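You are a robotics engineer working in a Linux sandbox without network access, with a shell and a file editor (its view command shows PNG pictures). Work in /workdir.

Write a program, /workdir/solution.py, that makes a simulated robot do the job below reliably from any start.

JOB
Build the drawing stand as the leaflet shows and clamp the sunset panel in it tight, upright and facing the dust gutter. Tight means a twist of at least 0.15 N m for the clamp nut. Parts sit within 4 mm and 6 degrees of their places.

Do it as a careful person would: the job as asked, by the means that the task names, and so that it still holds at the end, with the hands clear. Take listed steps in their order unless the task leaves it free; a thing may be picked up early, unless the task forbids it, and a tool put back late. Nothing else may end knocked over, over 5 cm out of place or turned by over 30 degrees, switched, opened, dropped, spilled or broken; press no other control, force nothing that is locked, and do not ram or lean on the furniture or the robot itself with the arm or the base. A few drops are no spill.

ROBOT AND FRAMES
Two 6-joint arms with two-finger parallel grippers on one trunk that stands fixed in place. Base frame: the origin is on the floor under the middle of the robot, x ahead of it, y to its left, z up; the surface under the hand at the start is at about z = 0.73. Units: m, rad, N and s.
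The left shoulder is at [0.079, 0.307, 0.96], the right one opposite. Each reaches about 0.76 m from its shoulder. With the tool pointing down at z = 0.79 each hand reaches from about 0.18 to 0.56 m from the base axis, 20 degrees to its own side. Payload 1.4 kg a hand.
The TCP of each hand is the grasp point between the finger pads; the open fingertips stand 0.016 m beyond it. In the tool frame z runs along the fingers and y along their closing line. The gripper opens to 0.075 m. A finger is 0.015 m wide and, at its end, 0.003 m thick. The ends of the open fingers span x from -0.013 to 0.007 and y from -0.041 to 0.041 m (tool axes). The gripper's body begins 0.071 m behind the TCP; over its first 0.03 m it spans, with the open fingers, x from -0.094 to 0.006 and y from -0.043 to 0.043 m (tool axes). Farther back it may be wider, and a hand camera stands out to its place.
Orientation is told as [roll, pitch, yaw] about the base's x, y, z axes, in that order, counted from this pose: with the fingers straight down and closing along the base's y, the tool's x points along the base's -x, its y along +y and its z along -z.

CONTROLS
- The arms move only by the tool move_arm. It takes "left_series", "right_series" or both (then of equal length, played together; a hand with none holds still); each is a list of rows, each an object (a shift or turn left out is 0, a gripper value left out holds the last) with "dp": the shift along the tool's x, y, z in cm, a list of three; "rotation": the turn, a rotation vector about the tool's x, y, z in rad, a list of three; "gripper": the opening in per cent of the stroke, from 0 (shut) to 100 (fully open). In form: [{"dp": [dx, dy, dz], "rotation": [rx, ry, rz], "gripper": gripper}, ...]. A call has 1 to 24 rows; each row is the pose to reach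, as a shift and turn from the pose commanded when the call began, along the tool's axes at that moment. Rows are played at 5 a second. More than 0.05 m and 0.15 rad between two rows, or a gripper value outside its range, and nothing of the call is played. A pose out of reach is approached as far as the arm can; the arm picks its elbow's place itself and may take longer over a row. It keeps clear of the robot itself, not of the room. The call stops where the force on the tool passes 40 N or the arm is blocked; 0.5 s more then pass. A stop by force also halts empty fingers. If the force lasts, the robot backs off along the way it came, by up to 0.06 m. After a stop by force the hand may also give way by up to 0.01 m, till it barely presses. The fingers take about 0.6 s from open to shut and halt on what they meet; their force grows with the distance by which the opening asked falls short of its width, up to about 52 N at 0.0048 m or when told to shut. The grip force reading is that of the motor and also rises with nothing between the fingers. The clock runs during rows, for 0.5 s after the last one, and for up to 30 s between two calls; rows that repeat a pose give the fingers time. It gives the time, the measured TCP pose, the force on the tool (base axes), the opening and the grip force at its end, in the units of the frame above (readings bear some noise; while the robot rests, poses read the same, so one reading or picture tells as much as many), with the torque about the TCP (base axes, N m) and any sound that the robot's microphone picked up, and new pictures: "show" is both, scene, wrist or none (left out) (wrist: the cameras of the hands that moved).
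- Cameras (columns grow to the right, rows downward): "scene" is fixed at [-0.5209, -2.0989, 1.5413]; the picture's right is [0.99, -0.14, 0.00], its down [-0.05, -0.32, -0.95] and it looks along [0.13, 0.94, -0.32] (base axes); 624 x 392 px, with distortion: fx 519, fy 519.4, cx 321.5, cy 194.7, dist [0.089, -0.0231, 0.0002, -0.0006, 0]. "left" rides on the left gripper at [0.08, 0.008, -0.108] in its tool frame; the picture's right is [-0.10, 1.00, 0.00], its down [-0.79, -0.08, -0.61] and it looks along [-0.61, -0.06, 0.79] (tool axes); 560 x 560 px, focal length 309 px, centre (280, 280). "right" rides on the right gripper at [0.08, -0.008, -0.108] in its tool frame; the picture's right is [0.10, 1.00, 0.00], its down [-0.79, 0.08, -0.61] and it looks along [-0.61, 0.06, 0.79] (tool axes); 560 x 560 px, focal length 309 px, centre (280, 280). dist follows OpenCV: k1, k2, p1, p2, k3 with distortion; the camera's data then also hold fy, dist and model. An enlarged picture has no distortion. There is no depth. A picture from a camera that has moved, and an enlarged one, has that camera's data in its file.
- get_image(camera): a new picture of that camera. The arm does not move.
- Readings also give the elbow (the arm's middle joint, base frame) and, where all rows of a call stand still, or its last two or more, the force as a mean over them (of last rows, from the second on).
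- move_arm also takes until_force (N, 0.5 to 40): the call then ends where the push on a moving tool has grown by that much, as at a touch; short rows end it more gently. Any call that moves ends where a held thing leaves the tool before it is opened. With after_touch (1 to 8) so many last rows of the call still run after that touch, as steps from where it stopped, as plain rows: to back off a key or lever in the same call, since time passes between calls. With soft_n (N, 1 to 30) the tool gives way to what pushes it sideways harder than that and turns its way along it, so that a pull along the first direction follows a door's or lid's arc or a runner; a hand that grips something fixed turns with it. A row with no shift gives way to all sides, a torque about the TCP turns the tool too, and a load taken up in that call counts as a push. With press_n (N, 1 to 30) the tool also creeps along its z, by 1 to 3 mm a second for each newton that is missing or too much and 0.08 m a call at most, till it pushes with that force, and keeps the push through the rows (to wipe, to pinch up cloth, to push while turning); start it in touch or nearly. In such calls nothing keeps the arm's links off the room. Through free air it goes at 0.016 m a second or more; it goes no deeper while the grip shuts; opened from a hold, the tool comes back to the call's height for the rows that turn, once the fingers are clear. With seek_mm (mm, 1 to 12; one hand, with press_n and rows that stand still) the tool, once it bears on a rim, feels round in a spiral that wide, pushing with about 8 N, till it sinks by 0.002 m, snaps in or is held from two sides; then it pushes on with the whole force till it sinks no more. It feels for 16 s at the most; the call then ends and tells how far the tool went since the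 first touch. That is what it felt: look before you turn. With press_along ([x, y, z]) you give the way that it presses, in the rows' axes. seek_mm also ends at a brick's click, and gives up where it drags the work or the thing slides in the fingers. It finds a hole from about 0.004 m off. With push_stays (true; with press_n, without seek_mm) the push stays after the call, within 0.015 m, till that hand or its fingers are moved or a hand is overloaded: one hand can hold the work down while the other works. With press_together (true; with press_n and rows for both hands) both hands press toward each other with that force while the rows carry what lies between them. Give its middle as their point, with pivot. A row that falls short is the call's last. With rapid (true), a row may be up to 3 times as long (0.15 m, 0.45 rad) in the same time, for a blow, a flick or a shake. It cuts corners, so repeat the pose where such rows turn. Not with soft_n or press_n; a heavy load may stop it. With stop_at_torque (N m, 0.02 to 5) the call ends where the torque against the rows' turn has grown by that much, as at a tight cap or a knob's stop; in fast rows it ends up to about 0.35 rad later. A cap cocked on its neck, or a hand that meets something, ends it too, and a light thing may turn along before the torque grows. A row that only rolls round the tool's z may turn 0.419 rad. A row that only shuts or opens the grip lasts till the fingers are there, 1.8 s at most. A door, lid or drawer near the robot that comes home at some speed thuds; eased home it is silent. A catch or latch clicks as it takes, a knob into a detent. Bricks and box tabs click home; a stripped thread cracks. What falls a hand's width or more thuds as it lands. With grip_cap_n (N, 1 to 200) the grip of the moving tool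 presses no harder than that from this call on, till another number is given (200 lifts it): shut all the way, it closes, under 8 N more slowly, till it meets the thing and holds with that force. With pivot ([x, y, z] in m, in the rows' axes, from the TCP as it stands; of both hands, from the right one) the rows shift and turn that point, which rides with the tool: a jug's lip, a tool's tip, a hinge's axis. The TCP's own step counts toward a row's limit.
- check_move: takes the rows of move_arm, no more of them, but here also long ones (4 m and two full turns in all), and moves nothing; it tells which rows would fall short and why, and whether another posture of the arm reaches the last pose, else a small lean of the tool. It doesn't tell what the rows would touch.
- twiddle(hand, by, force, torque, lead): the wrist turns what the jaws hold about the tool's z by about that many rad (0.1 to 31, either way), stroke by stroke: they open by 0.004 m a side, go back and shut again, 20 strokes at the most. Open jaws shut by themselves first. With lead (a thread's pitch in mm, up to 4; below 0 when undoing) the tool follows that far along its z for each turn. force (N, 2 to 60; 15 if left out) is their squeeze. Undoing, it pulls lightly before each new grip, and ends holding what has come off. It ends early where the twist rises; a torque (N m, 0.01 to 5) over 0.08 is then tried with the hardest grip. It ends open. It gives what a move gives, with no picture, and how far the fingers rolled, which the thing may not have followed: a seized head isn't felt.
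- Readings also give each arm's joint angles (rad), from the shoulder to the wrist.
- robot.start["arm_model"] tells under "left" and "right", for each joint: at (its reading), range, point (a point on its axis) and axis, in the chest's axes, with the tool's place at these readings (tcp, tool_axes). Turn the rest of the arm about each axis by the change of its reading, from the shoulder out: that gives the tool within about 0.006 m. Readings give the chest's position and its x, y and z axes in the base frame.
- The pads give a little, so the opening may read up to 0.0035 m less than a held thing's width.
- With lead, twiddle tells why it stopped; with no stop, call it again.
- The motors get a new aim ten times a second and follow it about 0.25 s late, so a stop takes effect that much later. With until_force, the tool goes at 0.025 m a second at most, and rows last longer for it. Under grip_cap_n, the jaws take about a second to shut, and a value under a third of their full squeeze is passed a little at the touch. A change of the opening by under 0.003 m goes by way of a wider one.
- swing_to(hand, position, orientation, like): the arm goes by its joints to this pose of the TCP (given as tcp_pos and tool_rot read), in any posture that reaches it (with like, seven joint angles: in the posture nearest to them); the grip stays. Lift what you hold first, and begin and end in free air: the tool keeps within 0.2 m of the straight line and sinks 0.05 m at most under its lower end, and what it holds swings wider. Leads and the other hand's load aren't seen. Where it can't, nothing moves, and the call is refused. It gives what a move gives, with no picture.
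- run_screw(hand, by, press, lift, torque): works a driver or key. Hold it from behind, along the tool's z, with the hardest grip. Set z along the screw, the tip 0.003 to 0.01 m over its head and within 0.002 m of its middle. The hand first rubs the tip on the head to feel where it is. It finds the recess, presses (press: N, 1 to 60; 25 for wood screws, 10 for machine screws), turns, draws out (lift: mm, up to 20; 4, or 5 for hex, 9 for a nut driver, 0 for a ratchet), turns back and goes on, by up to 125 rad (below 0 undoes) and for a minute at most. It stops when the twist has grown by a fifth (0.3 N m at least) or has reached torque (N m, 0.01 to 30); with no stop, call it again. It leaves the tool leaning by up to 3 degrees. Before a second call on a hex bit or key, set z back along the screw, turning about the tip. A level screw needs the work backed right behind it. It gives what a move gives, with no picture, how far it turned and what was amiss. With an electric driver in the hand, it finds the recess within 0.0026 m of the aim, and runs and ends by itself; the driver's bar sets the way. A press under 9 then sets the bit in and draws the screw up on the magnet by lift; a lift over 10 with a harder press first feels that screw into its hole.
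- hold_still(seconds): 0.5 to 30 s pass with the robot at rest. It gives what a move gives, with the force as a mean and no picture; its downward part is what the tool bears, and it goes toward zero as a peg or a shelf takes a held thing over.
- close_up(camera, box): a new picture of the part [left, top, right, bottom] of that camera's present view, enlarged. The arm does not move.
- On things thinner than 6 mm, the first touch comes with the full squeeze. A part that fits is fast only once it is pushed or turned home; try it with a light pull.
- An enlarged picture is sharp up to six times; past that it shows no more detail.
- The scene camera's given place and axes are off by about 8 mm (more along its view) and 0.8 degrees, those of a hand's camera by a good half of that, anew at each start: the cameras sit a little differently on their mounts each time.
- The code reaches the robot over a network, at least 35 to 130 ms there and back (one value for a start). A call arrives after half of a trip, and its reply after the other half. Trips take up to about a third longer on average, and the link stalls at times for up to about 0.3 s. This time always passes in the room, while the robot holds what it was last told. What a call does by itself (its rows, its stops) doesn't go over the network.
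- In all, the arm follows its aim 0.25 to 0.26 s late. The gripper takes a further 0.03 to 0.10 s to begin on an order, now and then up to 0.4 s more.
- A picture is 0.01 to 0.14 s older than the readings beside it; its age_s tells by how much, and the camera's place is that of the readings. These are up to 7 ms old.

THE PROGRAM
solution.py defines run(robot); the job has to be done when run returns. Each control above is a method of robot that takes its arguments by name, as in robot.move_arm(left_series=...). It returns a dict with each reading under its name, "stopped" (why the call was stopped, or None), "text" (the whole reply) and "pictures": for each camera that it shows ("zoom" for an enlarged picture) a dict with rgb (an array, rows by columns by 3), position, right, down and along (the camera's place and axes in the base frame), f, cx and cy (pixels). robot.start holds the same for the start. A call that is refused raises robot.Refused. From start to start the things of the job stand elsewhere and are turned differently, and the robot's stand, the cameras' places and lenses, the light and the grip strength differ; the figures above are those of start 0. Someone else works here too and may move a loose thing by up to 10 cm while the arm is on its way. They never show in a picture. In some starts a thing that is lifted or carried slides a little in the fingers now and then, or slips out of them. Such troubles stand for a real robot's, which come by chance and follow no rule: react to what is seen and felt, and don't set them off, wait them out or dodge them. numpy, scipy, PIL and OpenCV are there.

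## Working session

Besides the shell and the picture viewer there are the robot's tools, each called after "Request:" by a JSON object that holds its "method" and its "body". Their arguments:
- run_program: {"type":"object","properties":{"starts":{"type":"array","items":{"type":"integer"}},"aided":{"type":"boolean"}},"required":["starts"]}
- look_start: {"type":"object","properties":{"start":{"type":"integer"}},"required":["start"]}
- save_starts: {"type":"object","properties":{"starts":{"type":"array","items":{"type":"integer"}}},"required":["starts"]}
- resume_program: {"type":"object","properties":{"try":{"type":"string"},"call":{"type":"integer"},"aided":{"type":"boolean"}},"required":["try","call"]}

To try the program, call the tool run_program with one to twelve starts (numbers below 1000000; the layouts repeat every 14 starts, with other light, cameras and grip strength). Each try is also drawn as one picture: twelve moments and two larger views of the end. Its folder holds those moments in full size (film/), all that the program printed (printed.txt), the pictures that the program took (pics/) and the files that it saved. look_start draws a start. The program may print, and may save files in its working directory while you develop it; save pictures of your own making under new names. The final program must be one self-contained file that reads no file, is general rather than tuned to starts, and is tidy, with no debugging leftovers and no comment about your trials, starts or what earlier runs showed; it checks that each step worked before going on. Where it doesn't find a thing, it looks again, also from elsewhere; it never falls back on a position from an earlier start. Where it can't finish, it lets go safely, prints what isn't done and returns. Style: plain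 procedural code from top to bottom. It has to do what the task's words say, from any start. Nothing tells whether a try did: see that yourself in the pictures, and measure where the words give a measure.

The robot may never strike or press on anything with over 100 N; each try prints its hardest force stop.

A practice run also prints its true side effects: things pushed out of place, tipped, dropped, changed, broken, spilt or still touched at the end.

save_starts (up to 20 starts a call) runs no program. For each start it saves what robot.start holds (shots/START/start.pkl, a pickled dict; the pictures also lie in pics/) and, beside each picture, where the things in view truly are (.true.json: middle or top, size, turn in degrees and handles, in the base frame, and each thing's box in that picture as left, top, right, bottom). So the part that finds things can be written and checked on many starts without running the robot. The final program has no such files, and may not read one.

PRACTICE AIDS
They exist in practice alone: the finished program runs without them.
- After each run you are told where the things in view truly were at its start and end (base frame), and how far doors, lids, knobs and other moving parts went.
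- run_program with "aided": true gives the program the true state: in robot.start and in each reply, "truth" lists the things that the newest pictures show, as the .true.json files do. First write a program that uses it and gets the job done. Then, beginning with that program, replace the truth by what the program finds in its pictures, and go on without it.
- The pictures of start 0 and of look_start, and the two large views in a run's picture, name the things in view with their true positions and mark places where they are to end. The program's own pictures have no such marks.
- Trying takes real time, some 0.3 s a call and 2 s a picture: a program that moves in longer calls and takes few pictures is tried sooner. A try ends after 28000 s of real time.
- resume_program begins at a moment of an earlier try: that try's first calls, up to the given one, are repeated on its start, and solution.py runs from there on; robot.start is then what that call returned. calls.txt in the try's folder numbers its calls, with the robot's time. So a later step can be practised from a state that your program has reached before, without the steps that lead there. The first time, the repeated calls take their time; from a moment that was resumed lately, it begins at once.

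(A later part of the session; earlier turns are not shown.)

```bash
cd /workdir/dev && OMP_NUM_THREADS=1 python ov.py 042_start20 334 198 -s 600; grep -v " mv\|LOOK\|CHECKP\|slide\|stroke\|FIND" ../runs/042_start26/dev.txt | cut -c1-220
```

```text
0 STEP ['post 1'] base 0.0 post 1 0.0 post 2 0.0 ledge 0.0 gutter 0.0 rail 0.0 panel 0.0 clamp 0.0 nut 0.0 block 0.0 board 0.0
26 STEP ['post 1']
26 CARRY [436.4 -38.1 740.2] [350.1   0.  735.5] cost 3.4
41 PRINT Trouble: the hands lost their hold on the base
41    at attempt > next_move > next_move > place_base > carry_base > carry_base
69 STEP ['post 1']
69 CARRY [393.7 -13.1 738.1] [350.1   0.  735.5] cost 2.2
86 carried [ 2.2 -1.8  2.1 -3.9  5.4 62.8]
86 STEP ['post 1']
86 CARRY [351.   -2.7 737.7] [ 325. -100.  730.] cost 0.8
105 carried [0.1 2.8 0.  0.  0.  1.1]
105 STEP ['post 1']
105 TAKE post 1 right [    0.      9.     45.8 -1144.7 -1144.7 -1249.2] skew 0.00 cost 0.8 True
116 in hand [ -0.3   0.   -0.5  -5.6 -19.2  -6.5]
127 lowered [ 1 -1] [-0.7 -0.3 14.5 -0.6 -0.3 14.5 -0.6 -0.4 14.5 -0.7 -0.4 14.5]
133 home [-2.  -0.5  2.1 -2.  -0.5  1.8 -2.  -0.5  2.2 -2.  -0.6  2.4]
137 home [-1.7 -0.6  1.8 -1.8 -0.6  1.8 -1.8 -0.6  1.9 -1.7 -0.6  1.9]
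141 released True [-1.   0.   0.7 -0.5  0.   0.8 -0.5 -0.6  0.9 -0.9 -0.6  0.8]
141 STEP ['post 2']
141 TAKE post 2 right [    0.      8.4    52.1  -681.4  -681.4 -1461.2] skew 0.00 cost 0.8 True
152 in hand [ -0.1   0.4   3.1  -7.  -13.6  -2.1]
163 lowered [-1 -1] [-0.6  0.5 16.2 -0.5  0.5 16.2 -0.5  0.5 16.2 -0.6  0.5 16.2]
170 home [ 0.9 -1.1  0.6  0.9 -1.1  0.6  0.9 -1.1  0.6  0.9 -1.1  0.6]
174 released True [ 1.1 -2.4 -0.3  1.3 -2.4 -0.2  1.3 -2.6 -0.2  1.1 -2.6 -0.3]
174 STEP ['ledge']
174 TAKE ledge left [ -31.     0.    21.9    0.  -174.5    0. ] skew 0.00 cost 3.4 True
184 in hand [-1.2  0.  -0.6  2.5  3.7 12.9]
184 PRINT Trouble: the left arm has no free way
184    at attempt > next_move > next_move > add_part > fit_part > bring_over_seat > travel
217 STEP ['ledge']
217 TAKE ledge left [  -4.6    0.    26.     0.  -436.3    0. ] skew 0.00 cost 3.5 True
226 in hand [-0.1  0.   0.   1.6  3.6 -0.8]
227 PRINT Trouble: the ledge slipped out of the fingers
227    at attempt > next_move > next_move > add_part > fit_part > bring_over_seat > travel > go_through > play > check_holds
255 STEP ['ledge']
255 TAKE ledge left [  -4.6    0.    26.     0.  -436.3    0. ] skew 0.00 cost 3.7 True
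264 in hand [-1.1 -0.1 -2.  -3.1  3.6  1. ]
288 lowered [-1 -1] [-1.7 -0.2  9.5 -1.8 -0.2  9.4 -1.8  0.3  9.  -1.7  0.3  9.1]
293 home [-0.7  0.8  0.3 -0.6  0.8  0.2 -0.6  0.5  0.1 -0.7  0.5  0.2]
297 released True [-0.7  0.5  0.2 -0.7  0.5  0.1 -0.7  0.6  0.  -0.7  0.6  0.1]
297 STEP ['gutter']
297 TAKE gutter left [  -5.1    0.    24.9    0.  -436.3    0. ] skew 0.00 cost 0.4 True
302 PRINT Trouble: the gutter is not where it was
302    at attempt > next_move > next_move > add_part > take > take
328 STEP ['gutter']
328 TAKE gutter left [  -5.1    0.    24.9    0.  -436.3    0. ] skew 0.00 cost 0.4 True
337 in hand [-1.8 -0.9 -2.  -4.4 -7.2  5. ]
364 lowered [ 1 -1] [-2.1 -2.   1.4 -2.1 -2.   1.2 -2.1 -1.8  0.8 -2.1 -1.8  1. ]
368 home [-0.9 -0.9  1.2 -0.8 -0.9  1.3 -0.8 -1.5  5.3 -0.9 -1.5  5.3]
372 home [ 4.9 -0.3  1.7  4.9 -0.3  1.2  4.9 -0.8  3.9  4.8 -0.8  4.5]
376 home [ 5.9 -0.7  1.1  5.9 -0.7  1.1  5.9 -0.8  3.8  5.9 -0.8  3.8]
403 lowered [-1 -1] [-2.5 -1.8  2.6 -2.6 -1.8  2.2 -2.6 -1.4  2.2 -2.5 -1.4  2.6]
407 home [-2.4 -0.7  1.7 -2.4 -0.7  1.7 -2.5 -0.5  3.3 -2.4 -0.5  3.4]
411 home [-2.3 -0.7  2.4 -2.4 -0.7  2.3 -2.4 -0.5  2.5 -2.3 -0.5  2.6]
415 home [-2.5 -0.2  2.3 -2.4 -0.2  2.1 -2.4 -0.9  2.7 -2.5 -0.9  2.9]
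444 lowered [ 1 -1] [-1.4  0.3  3.9 -1.3  0.3  3.8 -1.3 -0.2  2.6 -1.4 -0.2  2.6]
448 home [-1.5  2.3  3.3 -1.3  2.3  3.3 -1.3  1.1  4.  -1.5  1.1  3.9]
471 lowered [-1 -1] [ 1.9 -3.7  3.9  1.9 -3.7  3.6  1.9 -3.6  3.3  1.9 -3.6  3.6]
473 stuck [ 1.5 -1.7  3.5  1.5 -1.7  3.2  1.5 -1.7  4.1  1.5 -1.7  4.4]
495 lowered [ 1 -1] [-1.9 -0.8  2.7 -1.9 -0.8  2.4 -1.9 -1.2  1.5 -1.9 -1.2  1.7]
499 home [-1.3 -0.5  1.9 -1.3 -0.5  1.9 -1.3 -0.2  3.4 -1.3 -0.2  3.4]
503 home [-1.3 -0.4  2.9 -1.4 -0.4  2.7 -1.4 -0.2  2.3 -1.3 -0.2  2.5]
507 home [-1.3 -0.4  2.3 -1.4 -0.4  2.2 -1.4 -0.2  2.9 -1.3 -0.2  3. ]
538 lowered [-1 -1] [-0.3 -0.6  4.  -0.5 -0.6  3.8 -0.5  0.6  3.  -0.3  0.6  3.2]
540 stuck [0.8 1.2 0.9 0.7 1.2 0.7 0.6 2.2 5.6 0.8 2.2 5.8]
544 home [0.8 1.2 1.1 0.6 1.2 0.8 0.6 2.4 3.7 0.8 2.4 4. ]
548 home [1.5 1.3 3.3 1.3 1.3 3.4 1.3 2.5 4.9 1.5 2.5 4.8]
574 lowered [ 1 -1] [-1.6 -2.1  3.  -1.6 -2.1  2.9 -1.6 -2.1  2.2 -1.6 -2.1  2.3]
578 home [-0.1 -0.5  1.8 -0.1 -0.5  1.9 -0.1 -0.7  4.8 -0.1 -0.7  4.8]
580 PRINT Trouble: the gutter does not go into its seat
580    at attempt > next_move > next_move > add_part > fit_part > put_into_seat
580 PRINT Trouble: the left arm has no free way
580    at attempt > empty_hands > put_aside > put_down > travel
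595 STEP ['gutter']
624 lowered [-1 -1] [-0.3 -1.1  4.1 -0.5 -1.1  4.1 -0.5  0.1  3.9 -0.3  0.1  3.9]
626 stuck [-0.5  1.4  3.7 -0.6  1.4  3.8 -0.6  2.1  5.4 -0.5  2.1  5.3]
651 lowered [ 1 -1] [ 0.3 -1.4  3.3  0.4 -1.4  3.3  0.4 -1.8  2.6  0.3 -1.8  2.6]
655 home [ 1.  -0.3  2.8  1.  -0.3  3.   1.  -0.6  3.6  1.  -0.6  3.5]
659 home [ 1.  -0.3  3.1  1.  -0.3  3.   1.  -0.6  3.6  1.  -0.6  3.8]
682 lowered [-1 -1] [-0.5 -2.1  3.9 -0.7 -2.1  3.7 -0.7 -1.   2.4 -0.5 -1.   2.6]
686 home [-0.5 -0.7  3.1 -0.5 -0.7  3.2 -0.5 -0.5  3.7 -0.5 -0.5  3.6]
721 lowered [ 1 -1] [-2.5 -1.9  2.9 -2.6 -1.9  2.9 -2.6 -1.3  1.3 -2.5 -1.3  1.3]
725 home [-1.9 -0.8  3.6 -1.9 -0.8  3.6 -1.9 -0.8  3.1 -1.9 -0.8  3. ]
748 lowered [-1 -1] [ 1.1 -2.2  4.5  0.9 -2.2  4.6  0.9 -0.9  3.2  1.1 -0.9  3.1]
750 stuck [-4.4  1.6  3.5 -4.7  1.6  2.4 -4.7  3.5  2.  -4.4  3.5  3. ]
754 home [-3.2  1.9  1.9 -3.5  1.9  2.9 -3.5  3.3  3.1 -3.2  3.3  2.1]
758 home [-1.2  1.4  3.4 -1.5  1.4  3.4 -1.5  2.8  4.1 -1.3  2.8  4.1]
788 lowered [ 1 -1] [-1.6 -2.3  3.  -1.6 -2.3  3.1 -1.6 -2.4  1.  -1.6 -2.4  1. ]
792 home [-1.5 -0.8  3.  -1.5 -0.8  3.1 -1.5 -0.9  3.2 -1.5 -0.9  3. ]
796 home [-1.4 -0.7  2.6 -1.3 -0.7  2.6 -1.3 -0.9  3.6 -1.4 -0.9  3.6]
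800 home [ 0.1 -0.7  3.3  0.1 -0.7  3.5  0.1 -1.   3.8  0.1 -1.   3.6]
827 lowered [-1 -1] [ 0.1 -1.2  3.4  0.1 -1.2  3.3  0.1 -0.9  3.2  0.1 -0.9  3.3]
829 stuck [-3.8  2.4  3.2 -3.9  2.4  3.  -3.9  2.6  3.3 -3.8  2.6  3.5]
833 home [-2.3  1.8  3.5 -2.3  1.8  3.5 -2.3  2.2  4.2 -2.3  2.2  4.2]
835 PRINT Trouble: the gutter does not go into its seat
835    at attempt > next_move > next_move > add_part > fit_part > put_into_seat
835 PRINT Trouble: the left arm has no free way
835    at attempt > empty_hands > put_aside > put_down > travel
850 STEP ['gutter']
877 lowered [-1 -1] [-0.8 -1.4 -0.4 -0.9 -1.4 -0.6 -0.9 -0.8 -0.2 -0.8 -0.8  0. ]
881 home [-0.5  0.7 -1.5 -0.2  0.7 -1.8 -0.2 -0.7 -1.5 -0.5 -0.7 -1.3]
885 released True [-0.6  0.8 -1.9 -0.5  0.8 -1.8 -0.5 -0.2  0.8 -0.7 -0.2  0.7]
885 STEP ['rail']
885 TAKE rail right [   2.6   -4.5   41.  1078.9 -622.9 1868.7] skew 0.00 cost 6.0 [ 460. -225.  739.]
895 in hand [-2.3 -0.4 -3.4 14.4 -3.2 -5.8]
902 STEP ['rail']
902 TAKE rail right [-0.  0. 20.  0. -0.  0.] skew 0.00 cost 0.0 True
911 PRINT Trouble: the rail slipped out of the fingers
911    at attempt > next_move > next_move > add_part > take > take > glide > go_through > play > check_holds
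939 STEP ['rail'] post 2 0.3
939 TAKE rail right [   0.    -0.    20.     0.    -0.  3141.6] skew 0.00 cost 0.0 True
948 in hand [  1.5   0.    1.2 -17.3 -26.5   2.1]
959 lowered [ 1 -1] [-0.5  0.4 16.  -0.5  0.4 15.9 -0.5  0.4 14.9 -0.5  0.4 15. ]
965 home [-0.1 -0.5  0.7 -0.1 -0.5  0.9 -0.1 -0.6  0.6 -0.1 -0.6  0.5]
969 released True [-0.5  0.6  0.5 -0.5  0.6  0.5 -0.5  0.8  0.2 -0.5  0.8  0.3]
969 STEP ['panel']
969 TAKE panel right [  86.9    0.    59.     0.  1047.2    0. ] skew 0.50 cost 2.2 True
981 in hand [-0.3 -0.5 -0.2 -8.3 12.4 -0.3]
981 PRINT Trouble: the right arm has no free way
981    at attempt > next_move > next_move > add_part > fit_part > bring_over_seat > travel
1006 PRINT Not done: the panel is not in its place; the clamp is not in its place; the nut is not in its place; the nut is not tight.
1006 END real 2805s
```

View /workdir/tmp/a.png

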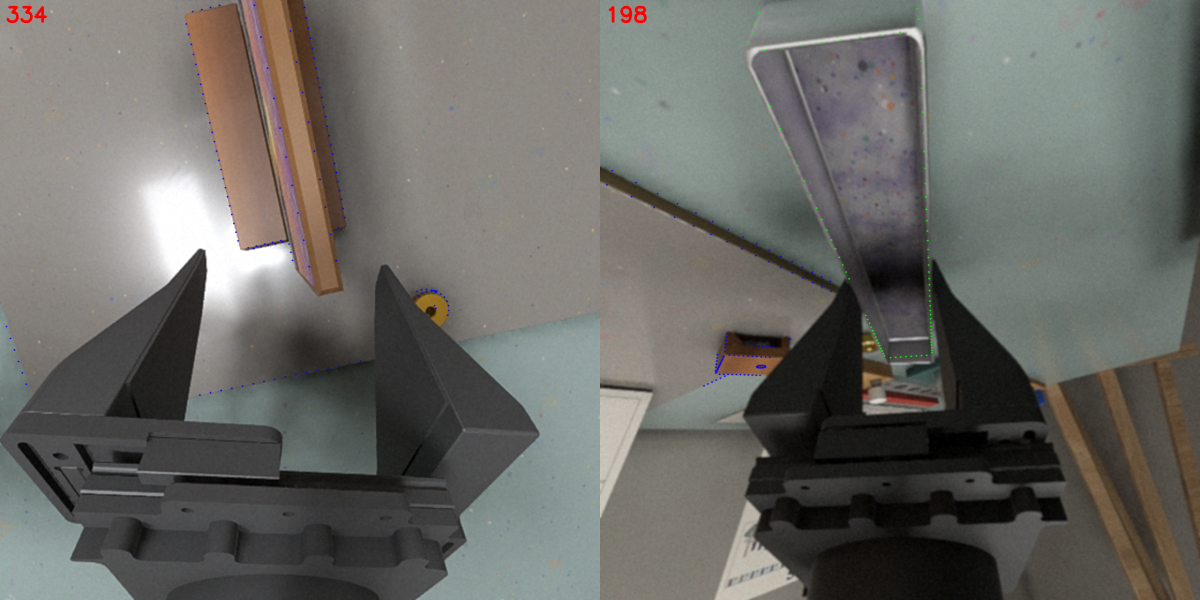

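```bash
cd /workdir && cat src/p9_fit.py
```

```text
# ---------------------------------------------------------------- fitting the parts

def joint(parent, seat, entry, corner=(0, 0), tilts=(0, 0), push=(0, 0, 2)):
    """A part's seat on its parent and how far above it the two first meet (mm).

    A part that goes into a sharp-edged hole leads with a corner (mm), tilted about x and y, and is pushed
    into the hole's corner and down (N) before it is righted.
    """
    return SimpleNamespace(parent=parent, seat=frame(np.array(seat) * MM), entry=entry * MM,
                           corner=np.array(corner) * MM, tilts=np.array(tilts), push=np.array(push))


JOINTS = {"post 1": joint("base", (-70, 40, 105), 20),
          "post 2": joint("base", (70, 40, 105), 20),
          "ledge": joint("base", (0, 12, 30), 14),
          "gutter": joint("base", (0, -35, 25.5), 4.5, (100, 17), (0.12, 0.02), (1, 1, 1.5)),
          "rail": joint("base", (0, 40, 180), 20),
          "panel": joint("ledge", (0, 10, 8.5), 15.5, (0, 3), (0.15, 0), (0, 0.6, 1.5)),
          "clamp": joint("rail", (0, -7.6, 10), 25),
          "nut": joint("rail", (0, 0, 38), 9)}
# The way into a hole, row by row: inset from its corner (mm), height over its rim (mm), and the shares of
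# the tilt, of the sideways push and of the downward push.
WAY_IN = np.array([np.interp(range(24), [0, 4, 9, 11, 19, 23], column) for column in
                   ([3, 3, 0, 0, 0, 0], [2.5, -0.2, -0.8, -1, -1.5, -4], [1, 1, 1, 1, 0, 0],
                    [0, 0, 0.8, 1, 1, 0], [0, 0.4, 1, 1, 1, 0.8])]).T
HOME = 0.0022
SEATED = [0.0004, 0.0004, 0.0002, 0.003, 0.003, 0.006]


def parent_of(w, thing):
    return w.things[JOINTS[thing.name].parent]


def seat_of(w, thing):
    """Where the thing belongs in its parent's frame, turned (if it is symmetric) the way nearest to how it is now."""
    seats = JOINTS[thing.name].seat @ SYMMETRIES[thing.kind]
    return seats[norm(untwist(inv(place_of(thing)) @ place_of(parent_of(w, thing)) @ seats)[:, 3:], axis=1).argmin()]


def meeting_points(thing, seat):
    """Points, in the thing's frame, where it meets its parent."""
    if thing.kind in ("clamp", "nut"):
        return apply(inv(seat), JOINTS["nut"].seat[:3, 3] + 0.008 * np.array([[1, 0, 0], [-1, 0, 0]]))
    return corners(thing, np.eye(4))[np.argsort(corners(thing, seat)[:, 2])[:4]]


def seat_miss(w, thing, seat):
    """How far these points are from their places, in the parent's axes."""
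    points = meeting_points(thing, seat)
    return apply(inv(place_of(parent_of(w, thing))) @ place_of(thing), points) - apply(seat, points)


def above_seat(w, thing, seat, height, front=0.0):
    """The tool pose that holds the thing this high above its seat."""
    return place_of(parent_of(w, thing)) @ shift(0, -front, height) @ seat @ inv(thing.pose)


def mouth(thing):
    """The middle of where the thing first meets its parent, in the parent's frame."""
    fit = JOINTS[thing.name]
    return apply(fit.seat, meeting_points(thing, fit.seat)).mean(0) + [0, 0, fit.entry]


def watch_joint(w, hand, thing):
    """Bring a free hand's camera to where it sees the thing meet the stand."""
    parent = parent_of(w, thing)
    mates = [w.things["post 1"], w.things["post 2"]] if thing.kind == "rail" else [parent]
    return go_to_see(w, hand, apply(place_of(parent), mouth(thing))[0], [thing, *mates])


def look_from_both(w, hand, thing):
    """Look at the thing and the stand with the hand that fits it and, enlarged, with the other one."""
    base = w.things["base"]
    around = apply(place_of(parent_of(w, thing)), mouth(thing) + 0.06 * np.r_[np.eye(3), -np.eye(3)])
    seen = [look(w, hand, thing, base), look(w, other_hand(w, hand), thing, base, zoom_on=np.r_[corners(thing), around])]
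    return any(seen) and base.trust > 0


def way_in(w, thing, seat, signs):
    """Tool poses, the point that bears (tool frame) and the forces, to enter by the corner with these signs."""
    fit, parent = JOINTS[thing.name], place_of(parent_of(w, thing))
    inset, height, tilt, sideways, downward = WAY_IN.T[..., None]
    toward = signs * (fit.corner > 0)
    height = height - 1.5 * downward * fit.corner.any()
    pivot = frame(mouth(thing) + [*signs * fit.corner, 0])
    steps = twist(np.c_[-inset * toward * [1.3, 1] * MM, height * MM, tilt * fit.tilts * [-signs[1], signs[0]], 0 * tilt])
    tools = parent @ pivot @ steps @ inv(pivot) @ shift(z=fit.entry) @ seat @ inv(thing.pose)
    forces = (np.c_[sideways * toward, -downward] * fit.push) @ parent[:3, :3].T
    return tools, (inv(tools[-1]) @ parent @ pivot)[:3, 3], forces


def corners_to_try(w, thing, seat):
    """The signs of the hole's corners by which the arm can bring the thing in, the easiest first."""
    hand = thing.carrier
    signs = np.array([(1, -1), (-1, -1)])
    tools = np.stack([way_in(w, thing, seat, s)[0] for s in signs], 1)
    costs = reach_cost(hand, *tools) + 0.01 * w.random.random(len(signs))
    costs = touch_cost(w, hand, costs, np.full(len(signs), hand.width), [thing.name], tools[9])
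    return signs[np.argsort(costs)[:max(np.isfinite(costs).sum(), 1)]]


def bring_over_seat(w, thing, seat):
    hand, entry = thing.carrier, JOINTS[thing.name].entry
    front = 0.04 if thing.kind in ("ledge", "panel") else 0
    travel(w, hand, postures_for(hand, above_seat(w, thing, seat, entry + 0.018, front)))
    loosen(w, thing, 0.3)
    look(w, hand, thing)
    glide(w, hand, above_seat(w, thing, seat, entry + 0.01), 0.008, True)
    watch_joint(w, other_hand(w, hand), thing)
    look_from_both(w, hand, thing)


def relax(w, hand):
    """Let the tool stay where its load holds it."""
    hand.aim = read_pose(w.reading, hand.name)
    play(w, [(hand, list(aimed_joints(hand) + 0.6 * SHAKE))])


def line_up(w, thing, seat, signs):
    """Look and correct until the thing hangs at the beginning of its way in."""
    hand = thing.carrier
    for _ in range(4):
        points = apply(thing.pose, meeting_points(thing, seat))
        settle(w, hand, way_in(w, thing, seat, signs)[0][0], points, 0.0008)
        loosen(w, thing, 0.04)
        seen = look_from_both(w, hand, thing)
        if seen and abs(apply(tool_pose(hand) - way_in(w, thing, seat, signs)[0][0], points)).max() < 0.0013:
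            return
        if not seen:
            watch_joint(w, other_hand(w, hand), thing)
    if not seen:
        raise Failed(f"the pictures do not show the {thing.name} over its seat")


def slide_home(w, thing, seat):
    """Slide a part down in short steps until it stops. Gives the height that is left."""
    hand, parent = thing.carrier, place_of(parent_of(w, thing))
    point = apply(thing.pose, meeting_points(thing, seat)).mean(0)
    relax(w, hand)
    while True:
        x, y, height = seat_miss(w, thing, seat).mean(0)
        heights = np.linspace(height, max(height - 0.005, min(height, 0) - 0.001), 5)
        tools = parent @ shift(0.8 * x, 0.8 * y, heights) @ seat @ inv(thing.pose)
        press_through(w, hand, bearing(hand, tools, point, np.array([0, 0, -1.5])))
        left = seat_miss(w, thing, seat)[:, 2].mean()
        say('slide', seat_miss(w, thing, seat).ravel() * 1e3)
        if heights[-1] < 0 or left > height - 0.0025:
            return left


def has_entered(w, thing, seat):
    miss = seat_miss(w, thing, seat)
    return miss[:, 2].mean() < JOINTS[thing.name].entry - 0.0012 and abs(miss[:, :2]).max() < 0.006


def look_at_joint(w, thing):
    """Look again after a push, which may have shifted the thing in the fingers and the stand on the table."""
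    loosen(w, thing, 0.15)
    add_doubt(w, w.things["base"], 0.5 * np.array(NUDGED))
    look_from_both(w, thing.carrier, thing)


def put_into_seat(w, thing, seat):
    """Lower a part into its seat. Where it sticks on the rim, lift it and aim a little to the other side."""
    hand, entry, offset = thing.carrier, JOINTS[thing.name].entry, np.zeros(2)
    for _, signs in zip(range(7), itertools.cycle(corners_to_try(w, thing, seat))):
        line_up(w, thing, shift(*offset) @ seat, signs)
        press_through(w, hand, bearing(hand, *way_in(w, thing, shift(*offset) @ seat, signs)))
        say('lowered', signs, seat_miss(w, thing, seat).ravel() * 1e3)
        if not has_entered(w, thing, seat):
            look_at_joint(w, thing)
            say('stuck', seat_miss(w, thing, seat).ravel() * 1e3)
        for _ in range(3):
            if has_entered(w, thing, seat):
                slide_home(w, thing, seat)
                look_at_joint(w, thing)
                say('home', seat_miss(w, thing, seat).ravel() * 1e3)
                if seat_miss(w, thing, seat)[:, 2].max() < HOME:
                    return
        offset = np.clip(offset - seat_miss(w, thing, seat)[:, :2].mean(0), -0.003, 0.003) / 2 + w.random.normal(0, 0.0005, 2)
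        relax(w, hand)
        rise = max(entry - seat_miss(w, thing, seat)[:, 2].min(), 0) + 0.005
        press_through(w, hand, postures_for(hand, shift(z=np.linspace(0, rise, 8)) @ tool_pose(hand)))
    raise Failed(f"the {thing.name} does not go into its seat")


def fit_part(w, thing, seat):
    """Put a held part into its seat, let go, and see that it sits."""
    hand, parent = thing.carrier, parent_of(w, thing)
    bring_over_seat(w, thing, seat)
    put_into_seat(w, thing, seat)
    let_go(w, thing, parent, place_of(parent) @ seat, 4 * np.array(SEATED))
    add_doubt(w, w.things["base"], NUDGED)
    seen = look_from_both(w, hand, thing) or (watch_joint(w, other_hand(w, hand), thing) and look_from_both(w, hand, thing))
    say('released', seen, seat_miss(w, thing, seat).ravel() * 1e3)
    if abs(seat_miss(w, thing, seat)).max() > 0.004 or not (seen or thing.trust > 0.3):
        assume(w, thing, None, place_of(thing), JUST_PUT)
        raise Failed(f"the {thing.name} did not stay in its seat")
    lean = [1, 1, 1, 15, 15, 1] if thing.kind == "panel" else 1
    assume(w, thing, parent, place_of(parent) @ JOINTS[thing.name].seat, lean * np.array(SEATED), place_of(thing))


def add_part(w, thing):
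    """One move towards having a part in its seat: to where it can be gripped better, or into the seat itself."""
    fit, parent = JOINTS[thing.name], place_of(parent_of(w, thing))
    if not is_hand(thing.carrier):
        move = plan_move(w, thing, parent @ fit.seat, fit.entry + 0.018)
        thing.seat = inv(parent) @ move.goal
        take(w, thing, move)
        if not move.final:
            put_down(w, thing, move.goal)
            return
    fit_part(w, thing, thing.seat)
```

```bash
cd /workdir/dev && sed -n '/^337 in hand/,/^416/p' ../runs/042_start26/dev.txt | cut -c1-170 | sed 's/  */ /g'
```

```text
337 in hand [-1.8 -0.9 -2. -4.4 -7.2 5. ]
338 mv l24 p[354.8 8. 982.7] F[ 3.3 -2.2 -0.3] M[0.07, -0.01, 0.03] w33.5 g53 
339 mv l17 p[293.6 -91.8 805.1] F[ 1.1 -0.5 0.2] M[0.02, 0.02, 0.0] w33.5 g52 
340 LOOK l f309 ledge 93,81/1/117 board 96,87/3/52 gutter 86,82/1/87 nut 88,84/4/43
341 mv l9 p[293.5 -94. 795. ] F[-0.6 -0.1 0.3] M[0.03, -0.04, -0.01] w33.5 g53 
342 mv r16 p[ 291.2 -277.8 840.4] F[-1. 0.7 0.9] M[-0.08, 0.05, 0.0] w75.0 g0 
343 LOOK l f309 ledge 90,77/0/112 gutter 79,74/0/87 board 98,91/0/51 nut 97,90/1/40
344 LOOK r f1082 ledge 99,96/1/146 base 96,93/2/61 gutter 98,92/4/74
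345 mv l13 p[ 294. -100.7 788.5] F[ 0.8 -0.2 -2. ] M[-0.02, 0.03, 0.01] w33.5 g53 
346 mv l8 p[ 294.7 -101. 791.7] F[ 1.1 -0.9 -0.4] M[0.03, 0.0, -0.04] w33.5 g52 
347 LOOK l f309 ledge 92,75/0/110 base 100,75/6/32 board 96,87/0/53 gutter 72,27/0/66 nut 95,90/0/41
348 LOOK r f1082 ledge 98,92/0/136 base 92,89/0/79 gutter 93,89/9/86
349 mv l8 p[ 295.6 -101.9 792.8] F[-1.3 2.1 -0.4] M[-0.02, -0.02, 0.0] w33.5 g52 
350 mv l8 p[ 294.7 -102.1 792.3] F[-0.8 1.4 0.5] M[-0.03, 0.0, -0.03] w33.5 g52 
351 mv l8 p[ 294.5 -101.4 791. ] F[-2.3 3.2 0.4] M[-0.03, -0.04, 0.02] w33.5 g53 
352 LOOK l f309 ledge 94,76/0/110 base 100,75/1/32 board 98,92/0/54 gutter 81,45/0/65 nut 97,94/0/41
353 LOOK r f1082 ledge 97,88/0/140 base 94,91/0/77 gutter 94,90/8/86
354 mv l8 p[293.3 -99.4 790.4] F[ 1.8 -2.3 -2.3] M[0.03, 0.01, 0.02] w33.5 g53 
355 mv l8 p[ 294.9 -101.4 791.8] F[ 1.4 -0.8 -1.3] M[-0.04, -0.01, -0.03] w33.5 g52 
356 mv l8 p[295.1 -99.8 791. ] F[ 1.2 -0.9 -1.6] M[0.05, -0.02, 0.03] w33.5 g52 
357 mv l8 p[ 295.1 -102.2 792.6] F[ 0.6 0.9 -0.4] M[-0.01, 0.01, 0.01] w33.5 g52 
358 mv l8 p[ 293.9 -100. 790.1] F[-1.9 2.2 0. ] M[-0.05, -0.06, -0.02] w33.5 g52 
359 LOOK l f309 ledge 90,71/1/111 base 100,66/2/31 post2 88,83/3/26 board 96,87/1/53 gutter 72,27/0/66 nut 97,94/1/40
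360 LOOK r f1082 ledge 98,92/0/144 base 96,93/0/59 gutter 81,74/4/86
361 mv l8 p[ 295.2 -100. 790.8] F[-0.3 -0.5 -0.8] M[-0.02, -0.01, -0.01] w33.5 g53 
362 LOOK l f309 ledge 94,78/1/109 base 96,50/2/31 board 98,91/0/53 !gutter 75,18/0/65 nut 95,86/0/41
363 LOOK r f1082 ledge 99,93/0/139 base 79,73/0/78 gutter 82,78/2/86
364 mv l24 p[ 292.4 -101.8 781.3] F[ 0.4 -1.3 6.8] M[0.28, 0.04, -0.05] w33.3 g52 
364 lowered [ 1 -1] [-2.1 -2. 1.4 -2.1 -2. 1.2 -2.1 -1.8 0.8 -2.1 -1.8 1. ]
365 mv l7 p[ 292.3 -101.9 781.1] F[ 0.6 -0.7 5.9] M[0.12, 0.02, 0.0] w33.3 g53 
366 mv l5 p[ 291.8 -102. 780.6] F[ 0. -1.2 11. ] M[0.26, 0.13, -0.05] w33.3 g52 
366 slide [-1.9 -2.5 0.3 -1.9 -2.5 0.2 -1.9 -2. 0.7 -1.9 -2. 0.9]
367 LOOK l f309 ledge 93,83/2/92 base 100,66/1/30 board 98,91/0/51 gutter 89,86/4/64 nut 94,85/0/36
368 LOOK r f1082 ledge 99,91/0/131 base 90,74/0/53 gutter 68,59/4/76
368 home [-0.9 -0.9 1.2 -0.8 -0.9 1.3 -0.8 -1.5 5.3 -0.9 -1.5 5.3]
369 mv l7 p[ 292.2 -102.4 780.3] F[ 0.1 0.5 11.4] M[-0.07, 0.01, -0.03] w33.3 g52 
370 mv l5 p[ 292.6 -102.7 778.3] F[-4.2 6.5 19.4] M[-0.37, -0.3, 0.09] w33.3 g52 
370 slide [-0.9 -2. 1.3 -1.1 -2. 1.2 -1.1 -1. 0.5 -0.9 -1. 0.6]
371 LOOK l f309 ledge 98,88/6/81 base 100,66/2/30 board 94,89/1/51 gutter 84,81/3/63 nut 95,85/1/40
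372 LOOK r f1082 ledge 98,94/1/125 base 94,79/0/51 gutter 97,95/1/75
372 home [ 4.9 -0.3 1.7 4.9 -0.3 1.2 4.9 -0.8 3.9 4.8 -0.8 4.5]
373 mv l7 p[ 292.3 -103. 778.6] F[-2.3 3.6 17.3] M[-0.06, -0.28, 0.07] w33.3 g52 
374 mv l5 p[ 292.5 -102.6 777.4] F[-3.9 8.1 23. ] M[-0.39, -0.39, 0.07] w33.3 g53 
374 slide [ 4.1 -1.4 1.7 4.2 -1.4 1.7 4.2 -1.8 1.1 4.1 -1.8 1.1]
375 LOOK l f309 ledge 98,88/5/82 base 100,66/1/29 board 98,94/1/52 gutter 92,83/3/71 nut 92,81/0/41
376 LOOK r f1082 ledge 99,95/1/129 base 100,93/0/46 gutter 97,92/2/72
376 home [ 5.9 -0.7 1.1 5.9 -0.7 1.1 5.9 -0.8 3.8 5.9 -0.8 3.8]
377 mv l7 p[ 292.4 -102.7 777.3] F[-3. 3.8 24. ] M[-0.06, -0.38, 0.07] w33.3 g53 
378 mv l8 p[ 292.7 -103.1 779.2] F[-1.1 1.2 12.7] M[-0.05, -0.21, 0.01] w33.3 g52 
379 mv l13 p[ 292.3 -101.8 780.4] F[-2. -1.9 12.7] M[0.3, 0.3, 0.01] w33.3 g52 
380 mv l9 p[299.8 -95.1 781.5] F[-1.2 0.9 0.1] M[-0.08, 0.03, 0.06] w33.3 g52 
381 mv l9 p[295.4 -92.9 784.1] F[-0.3 0. -1.2] M[-0.02, 0.01, -0.04] w33.3 g52 
382 mv l9 p[297.3 -98.9 787.3] F[-0.6 1.7 1. ] M[0.01, -0.02, -0.04] w33.3 g52 
383 mv l8 p[297.6 -97.3 787.2] F[ 0.7 -1.4 -0.4] M[0.06, -0.02, -0.01] w33.3 g53 
384 mv l8 p[295.4 -99.9 787.1] F[-0.8 1.8 -1.2] M[-0.03, 0.02, 0.05] w33.3 g53 
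385 mv l8 p[295.5 -99. 787.6] F[-0.8 1.5 -0.2] M[-0.01, 0.02, -0.02] w33.3 g52 
386 mv l8 p[298.4 -99.3 787.6] F[ 0.5 -1. -0.6] M[0.01, -0.03, 0.02] w33.3 g52 
387 mv l8 p[ 296.9 -100.5 788.9] F[ 0.6 0.4 -0.7] M[0.05, 0.03, 0.0] w33.3 g53 
388 LOOK l f309 ledge 95,86/1/106 base 100,75/3/32 board 98,92/1/55 gutter 77,72/3/70 nut 95,86/0/41
389 LOOK r f1082 ledge 100,95/1/118 base 91,88/1/82 gutter 85,91/1/68
390 mv l8 p[ 295.1 -100.9 789.2] F[-1.2 2. -0.2] M[-0.03, 0.02, 0.0] w33.3 g52 
391 mv l8 p[297.3 -99.7 788.3] F[-0.2 0.4 -0.2] M[-0.05, 0.0, -0.02] w33.3 g52 
392 LOOK l f309 ledge 93,84/0/105 base 100,75/2/32 board 98,92/0/54 gutter 85,83/1/71 nut 95,86/0/41
393 LOOK r f1082 ledge 99,95/0/117 base 92,89/0/81 gutter 82,87/2/69
394 mv l8 p[296.4 -97.8 787.4] F[ 1. -1.9 -1.1] M[0.05, -0.01, 0.01] w33.3 g53 
395 mv l8 p[ 296.1 -100.1 790. ] F[0.1 1.7 1.2] M[0.03, 0.01, -0.01] w33.3 g52 
396 mv l8 p[ 297. -100. 789.1] F[-1.2 2.2 0.6] M[-0.01, -0.01, -0.01] w33.3 g52 
397 mv l8 p[296.2 -99.7 788.6] F[-0.9 1.3 -0.7] M[-0.02, 0.04, -0.02] w33.3 g52 
398 LOOK l f309 ledge 94,78/0/108 base 100,75/2/31 board 98,92/0/54 gutter 78,75/0/71 nut 95,86/0/41
399 LOOK r f1082 ledge 100,95/0/122 base 91,87/0/81 gutter 82,85/2/69
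400 mv l8 p[296. -99.1 788.4] F[ 0.3 -1. -1.5] M[-0.01, 0.0, -0.01] w33.3 g52 
401 LOOK l f309 ledge 93,78/0/107 base 100,75/0/32 board 98,92/0/54 gutter 78,75/0/71 nut 97,90/0/41
402 LOOK r f1082 ledge 100,95/0/123 base 93,90/0/81 gutter 85,88/1/69
403 mv l24 p[293.2 -95.7 780.1] F[-2.1 3.6 6.3] M[0.03, -0.09, 0.06] w33.3 g52 
403 lowered [-1 -1] [-2.5 -1.8 2.6 -2.6 -1.8 2.2 -2.6 -1.4 2.2 -2.5 -1.4 2.6]
404 mv l7 p[292.8 -96.2 780.2] F[0.2 0.8 8.4] M[0.04, -0.15, 0.02] w33.3 g52 
405 mv l5 p[292.6 -96.1 778.8] F[-1.7 2.4 15.5] M[0.03, -0.29, 0.08] w33.3 g52 
405 slide [-2.1 -2.4 1.5 -2.3 -2.4 1.4 -2.3 -1.7 0.9 -2.1 -1.7 0.9]
406 LOOK l f309 ledge 96,77/3/86 base 100,66/1/30 board 98,91/0/51 gutter 88,85/1/69 nut 100,95/0/41
407 LOOK r f1082 ledge 97,95/0/131 base 100,94/0/53 gutter 97,94/2/71
407 home [-2.4 -0.7 1.7 -2.4 -0.7 1.7 -2.5 -0.5 3.3 -2.4 -0.5 3.4]
408 mv l7 p[293.3 -95.5 778.6] F[-5.4 5.5 15.7] M[0.03, -0.26, 0.1] w33.3 g52 
409 mv l5 p[293.1 -95.4 778.1] F[-4.2 5.8 18.9] M[0.04, -0.3, 0.07] w33.3 g52 
409 slide [-3.1 -1.9 1.7 -3.2 -1.9 1.7 -3.2 -1.2 1.2 -3.1 -1.2 1.2]
410 LOOK l f309 ledge 96,75/4/86 base 100,66/1/30 board 96,86/0/51 gutter 88,81/0/69 nut 94,85/0/39
411 LOOK r f1082 ledge 100,95/0/131 base 100,94/0/53 gutter 95,92/1/72
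411 home [-2.3 -0.7 2.4 -2.4 -0.7 2.3 -2.4 -0.5 2.5 -2.3 -0.5 2.6]
412 mv l7 p[293.2 -95.2 777.8] F[-4.3 5.8 21.9] M[0.05, -0.3, 0.03] w33.3 g52 
413 mv l5 p[293.2 -94.9 777. ] F[-5.6 6.4 26.4] M[0.07, -0.51, 0.12] w33.3 g52 
413 slide [-3.4 -1.8 1.3 -3.4 -1.8 1.1 -3.4 -1.7 0.7 -3.4 -1.7 1. ]
414 LOOK l f309 ledge 96,75/7/84 base 100,66/1/30 board 96,86/0/51 gutter 89,86/0/69 nut 97,90/0/39
415 LOOK r f1082 ledge 98,95/0/131 base 100,94/0/54 gutter 95,92/1/73
415 home [-2.5 -0.2 2.3 -2.4 -0.2 2.1 -2.4 -0.9 2.7 -2.5 -0.9 2.9]
416 mv l7 p[293.2 -95.1 777. ] F[-4.1 7.8 26.8] M[0.06, -0.44, 0.13] w33.3 g52 
```

```bash
cd /workdir/dev && OMP_NUM_THREADS=1 python ov.py 042_start26 402 411 -s 800; for d in ../runs/0[34]*; do awk -v d=$(basename $d) '/TAKE|STEP/{g=($0~/TAKE gutter|STEP \[.gutter/)} g&&/lowered|released/{print d,$0}' $d/dev.txt 2>/dev/null; done | grep -v 042_start26 | sed 's/  */ /g' | cut -c1-120; sed -n '365,366p' ../runs/042_start26/calls.txt | cut -c1-300
```

```text
031_start16 446 lowered [ 1 -1] [-0.2 -0.1 0.9 -0.1 -0.1 1. -0.1 -0.5 2.1 -0.2 -0.5 2.1]
031_start16 454 released True [-0.1 -0.9 -0.4 -0.3 -0.9 -0.6 -0.3 0.1 -1.6 -0.1 0.1 -1.4]
031_start17 290 lowered [-1 -1] [-1.3 -3.7 3.2 -1.2 -3.8 2.8 -1.2 -4. 1.6 -1.3 -4. 2. ]
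031_start17 300 lowered [ 1 -1] [-2. -0.1 0.7 -2.1 -0.1 0.9 -2.2 1. -0.6 -2. 1. -0.7]
031_start17 308 released True [-2.5 -1.2 -2. -2.5 -1.2 -1.6 -2.5 -1.5 -1. -2.5 -1.5 -1.4]
031_start22 397 lowered [-1 -1] [-0.7 -1.4 0.7 -0.8 -1.4 0.5 -0.8 -1. -0.3 -0.7 -1. -0.1]
031_start22 405 released True [ 1.7 0.7 -0.8 1.8 0.7 -0.8 1.8 0.4 0. 1.7 0.4 0. ]
042_start19 225 lowered [ 1 -1] [-2.6 -0.5 -1.5 -2.5 -0.5 -1.5 -2.5 -0.8 -0.3 -2.6 -0.8 -0.3]
042_start19 233 released True [ 1.3 -0.5 -0. 1.3 -0.5 -0.1 1.3 -0.5 -1.5 1.3 -0.5 -1.4]
042_start20 252 lowered [ 1 -1] [ 0.8 -2. 1.5 0.7 -2. 1.9 0.7 -1.4 0.9 0.8 -1.5 0.5]
042_start20 291 lowered [ 1 -1] [ 1.2 -0.4 -1. 1.3 -0.4 -1. 1.3 -0.6 -0.6 1.2 -0.6 -0.6]
042_start20 299 released True [ 0.6 0.5 -1.5 0.8 0.5 -1.6 0.8 -0.7 -1.4 0.6 -0.7 -1.3]
042_start24 228 lowered [ 1 -1] [-1.5 0.6 0.6 -1.5 0.6 0.6 -1.5 0.3 -1. -1.5 0.3 -1. ]
042_start24 236 released True [-1.3 -0.8 -1.8 -1.3 -0.8 -1.8 -1.3 -1.1 -0.7 -1.3 -1.1 -0.7]
365 672.1 s move_arm
366 673.7 s move_arm
```

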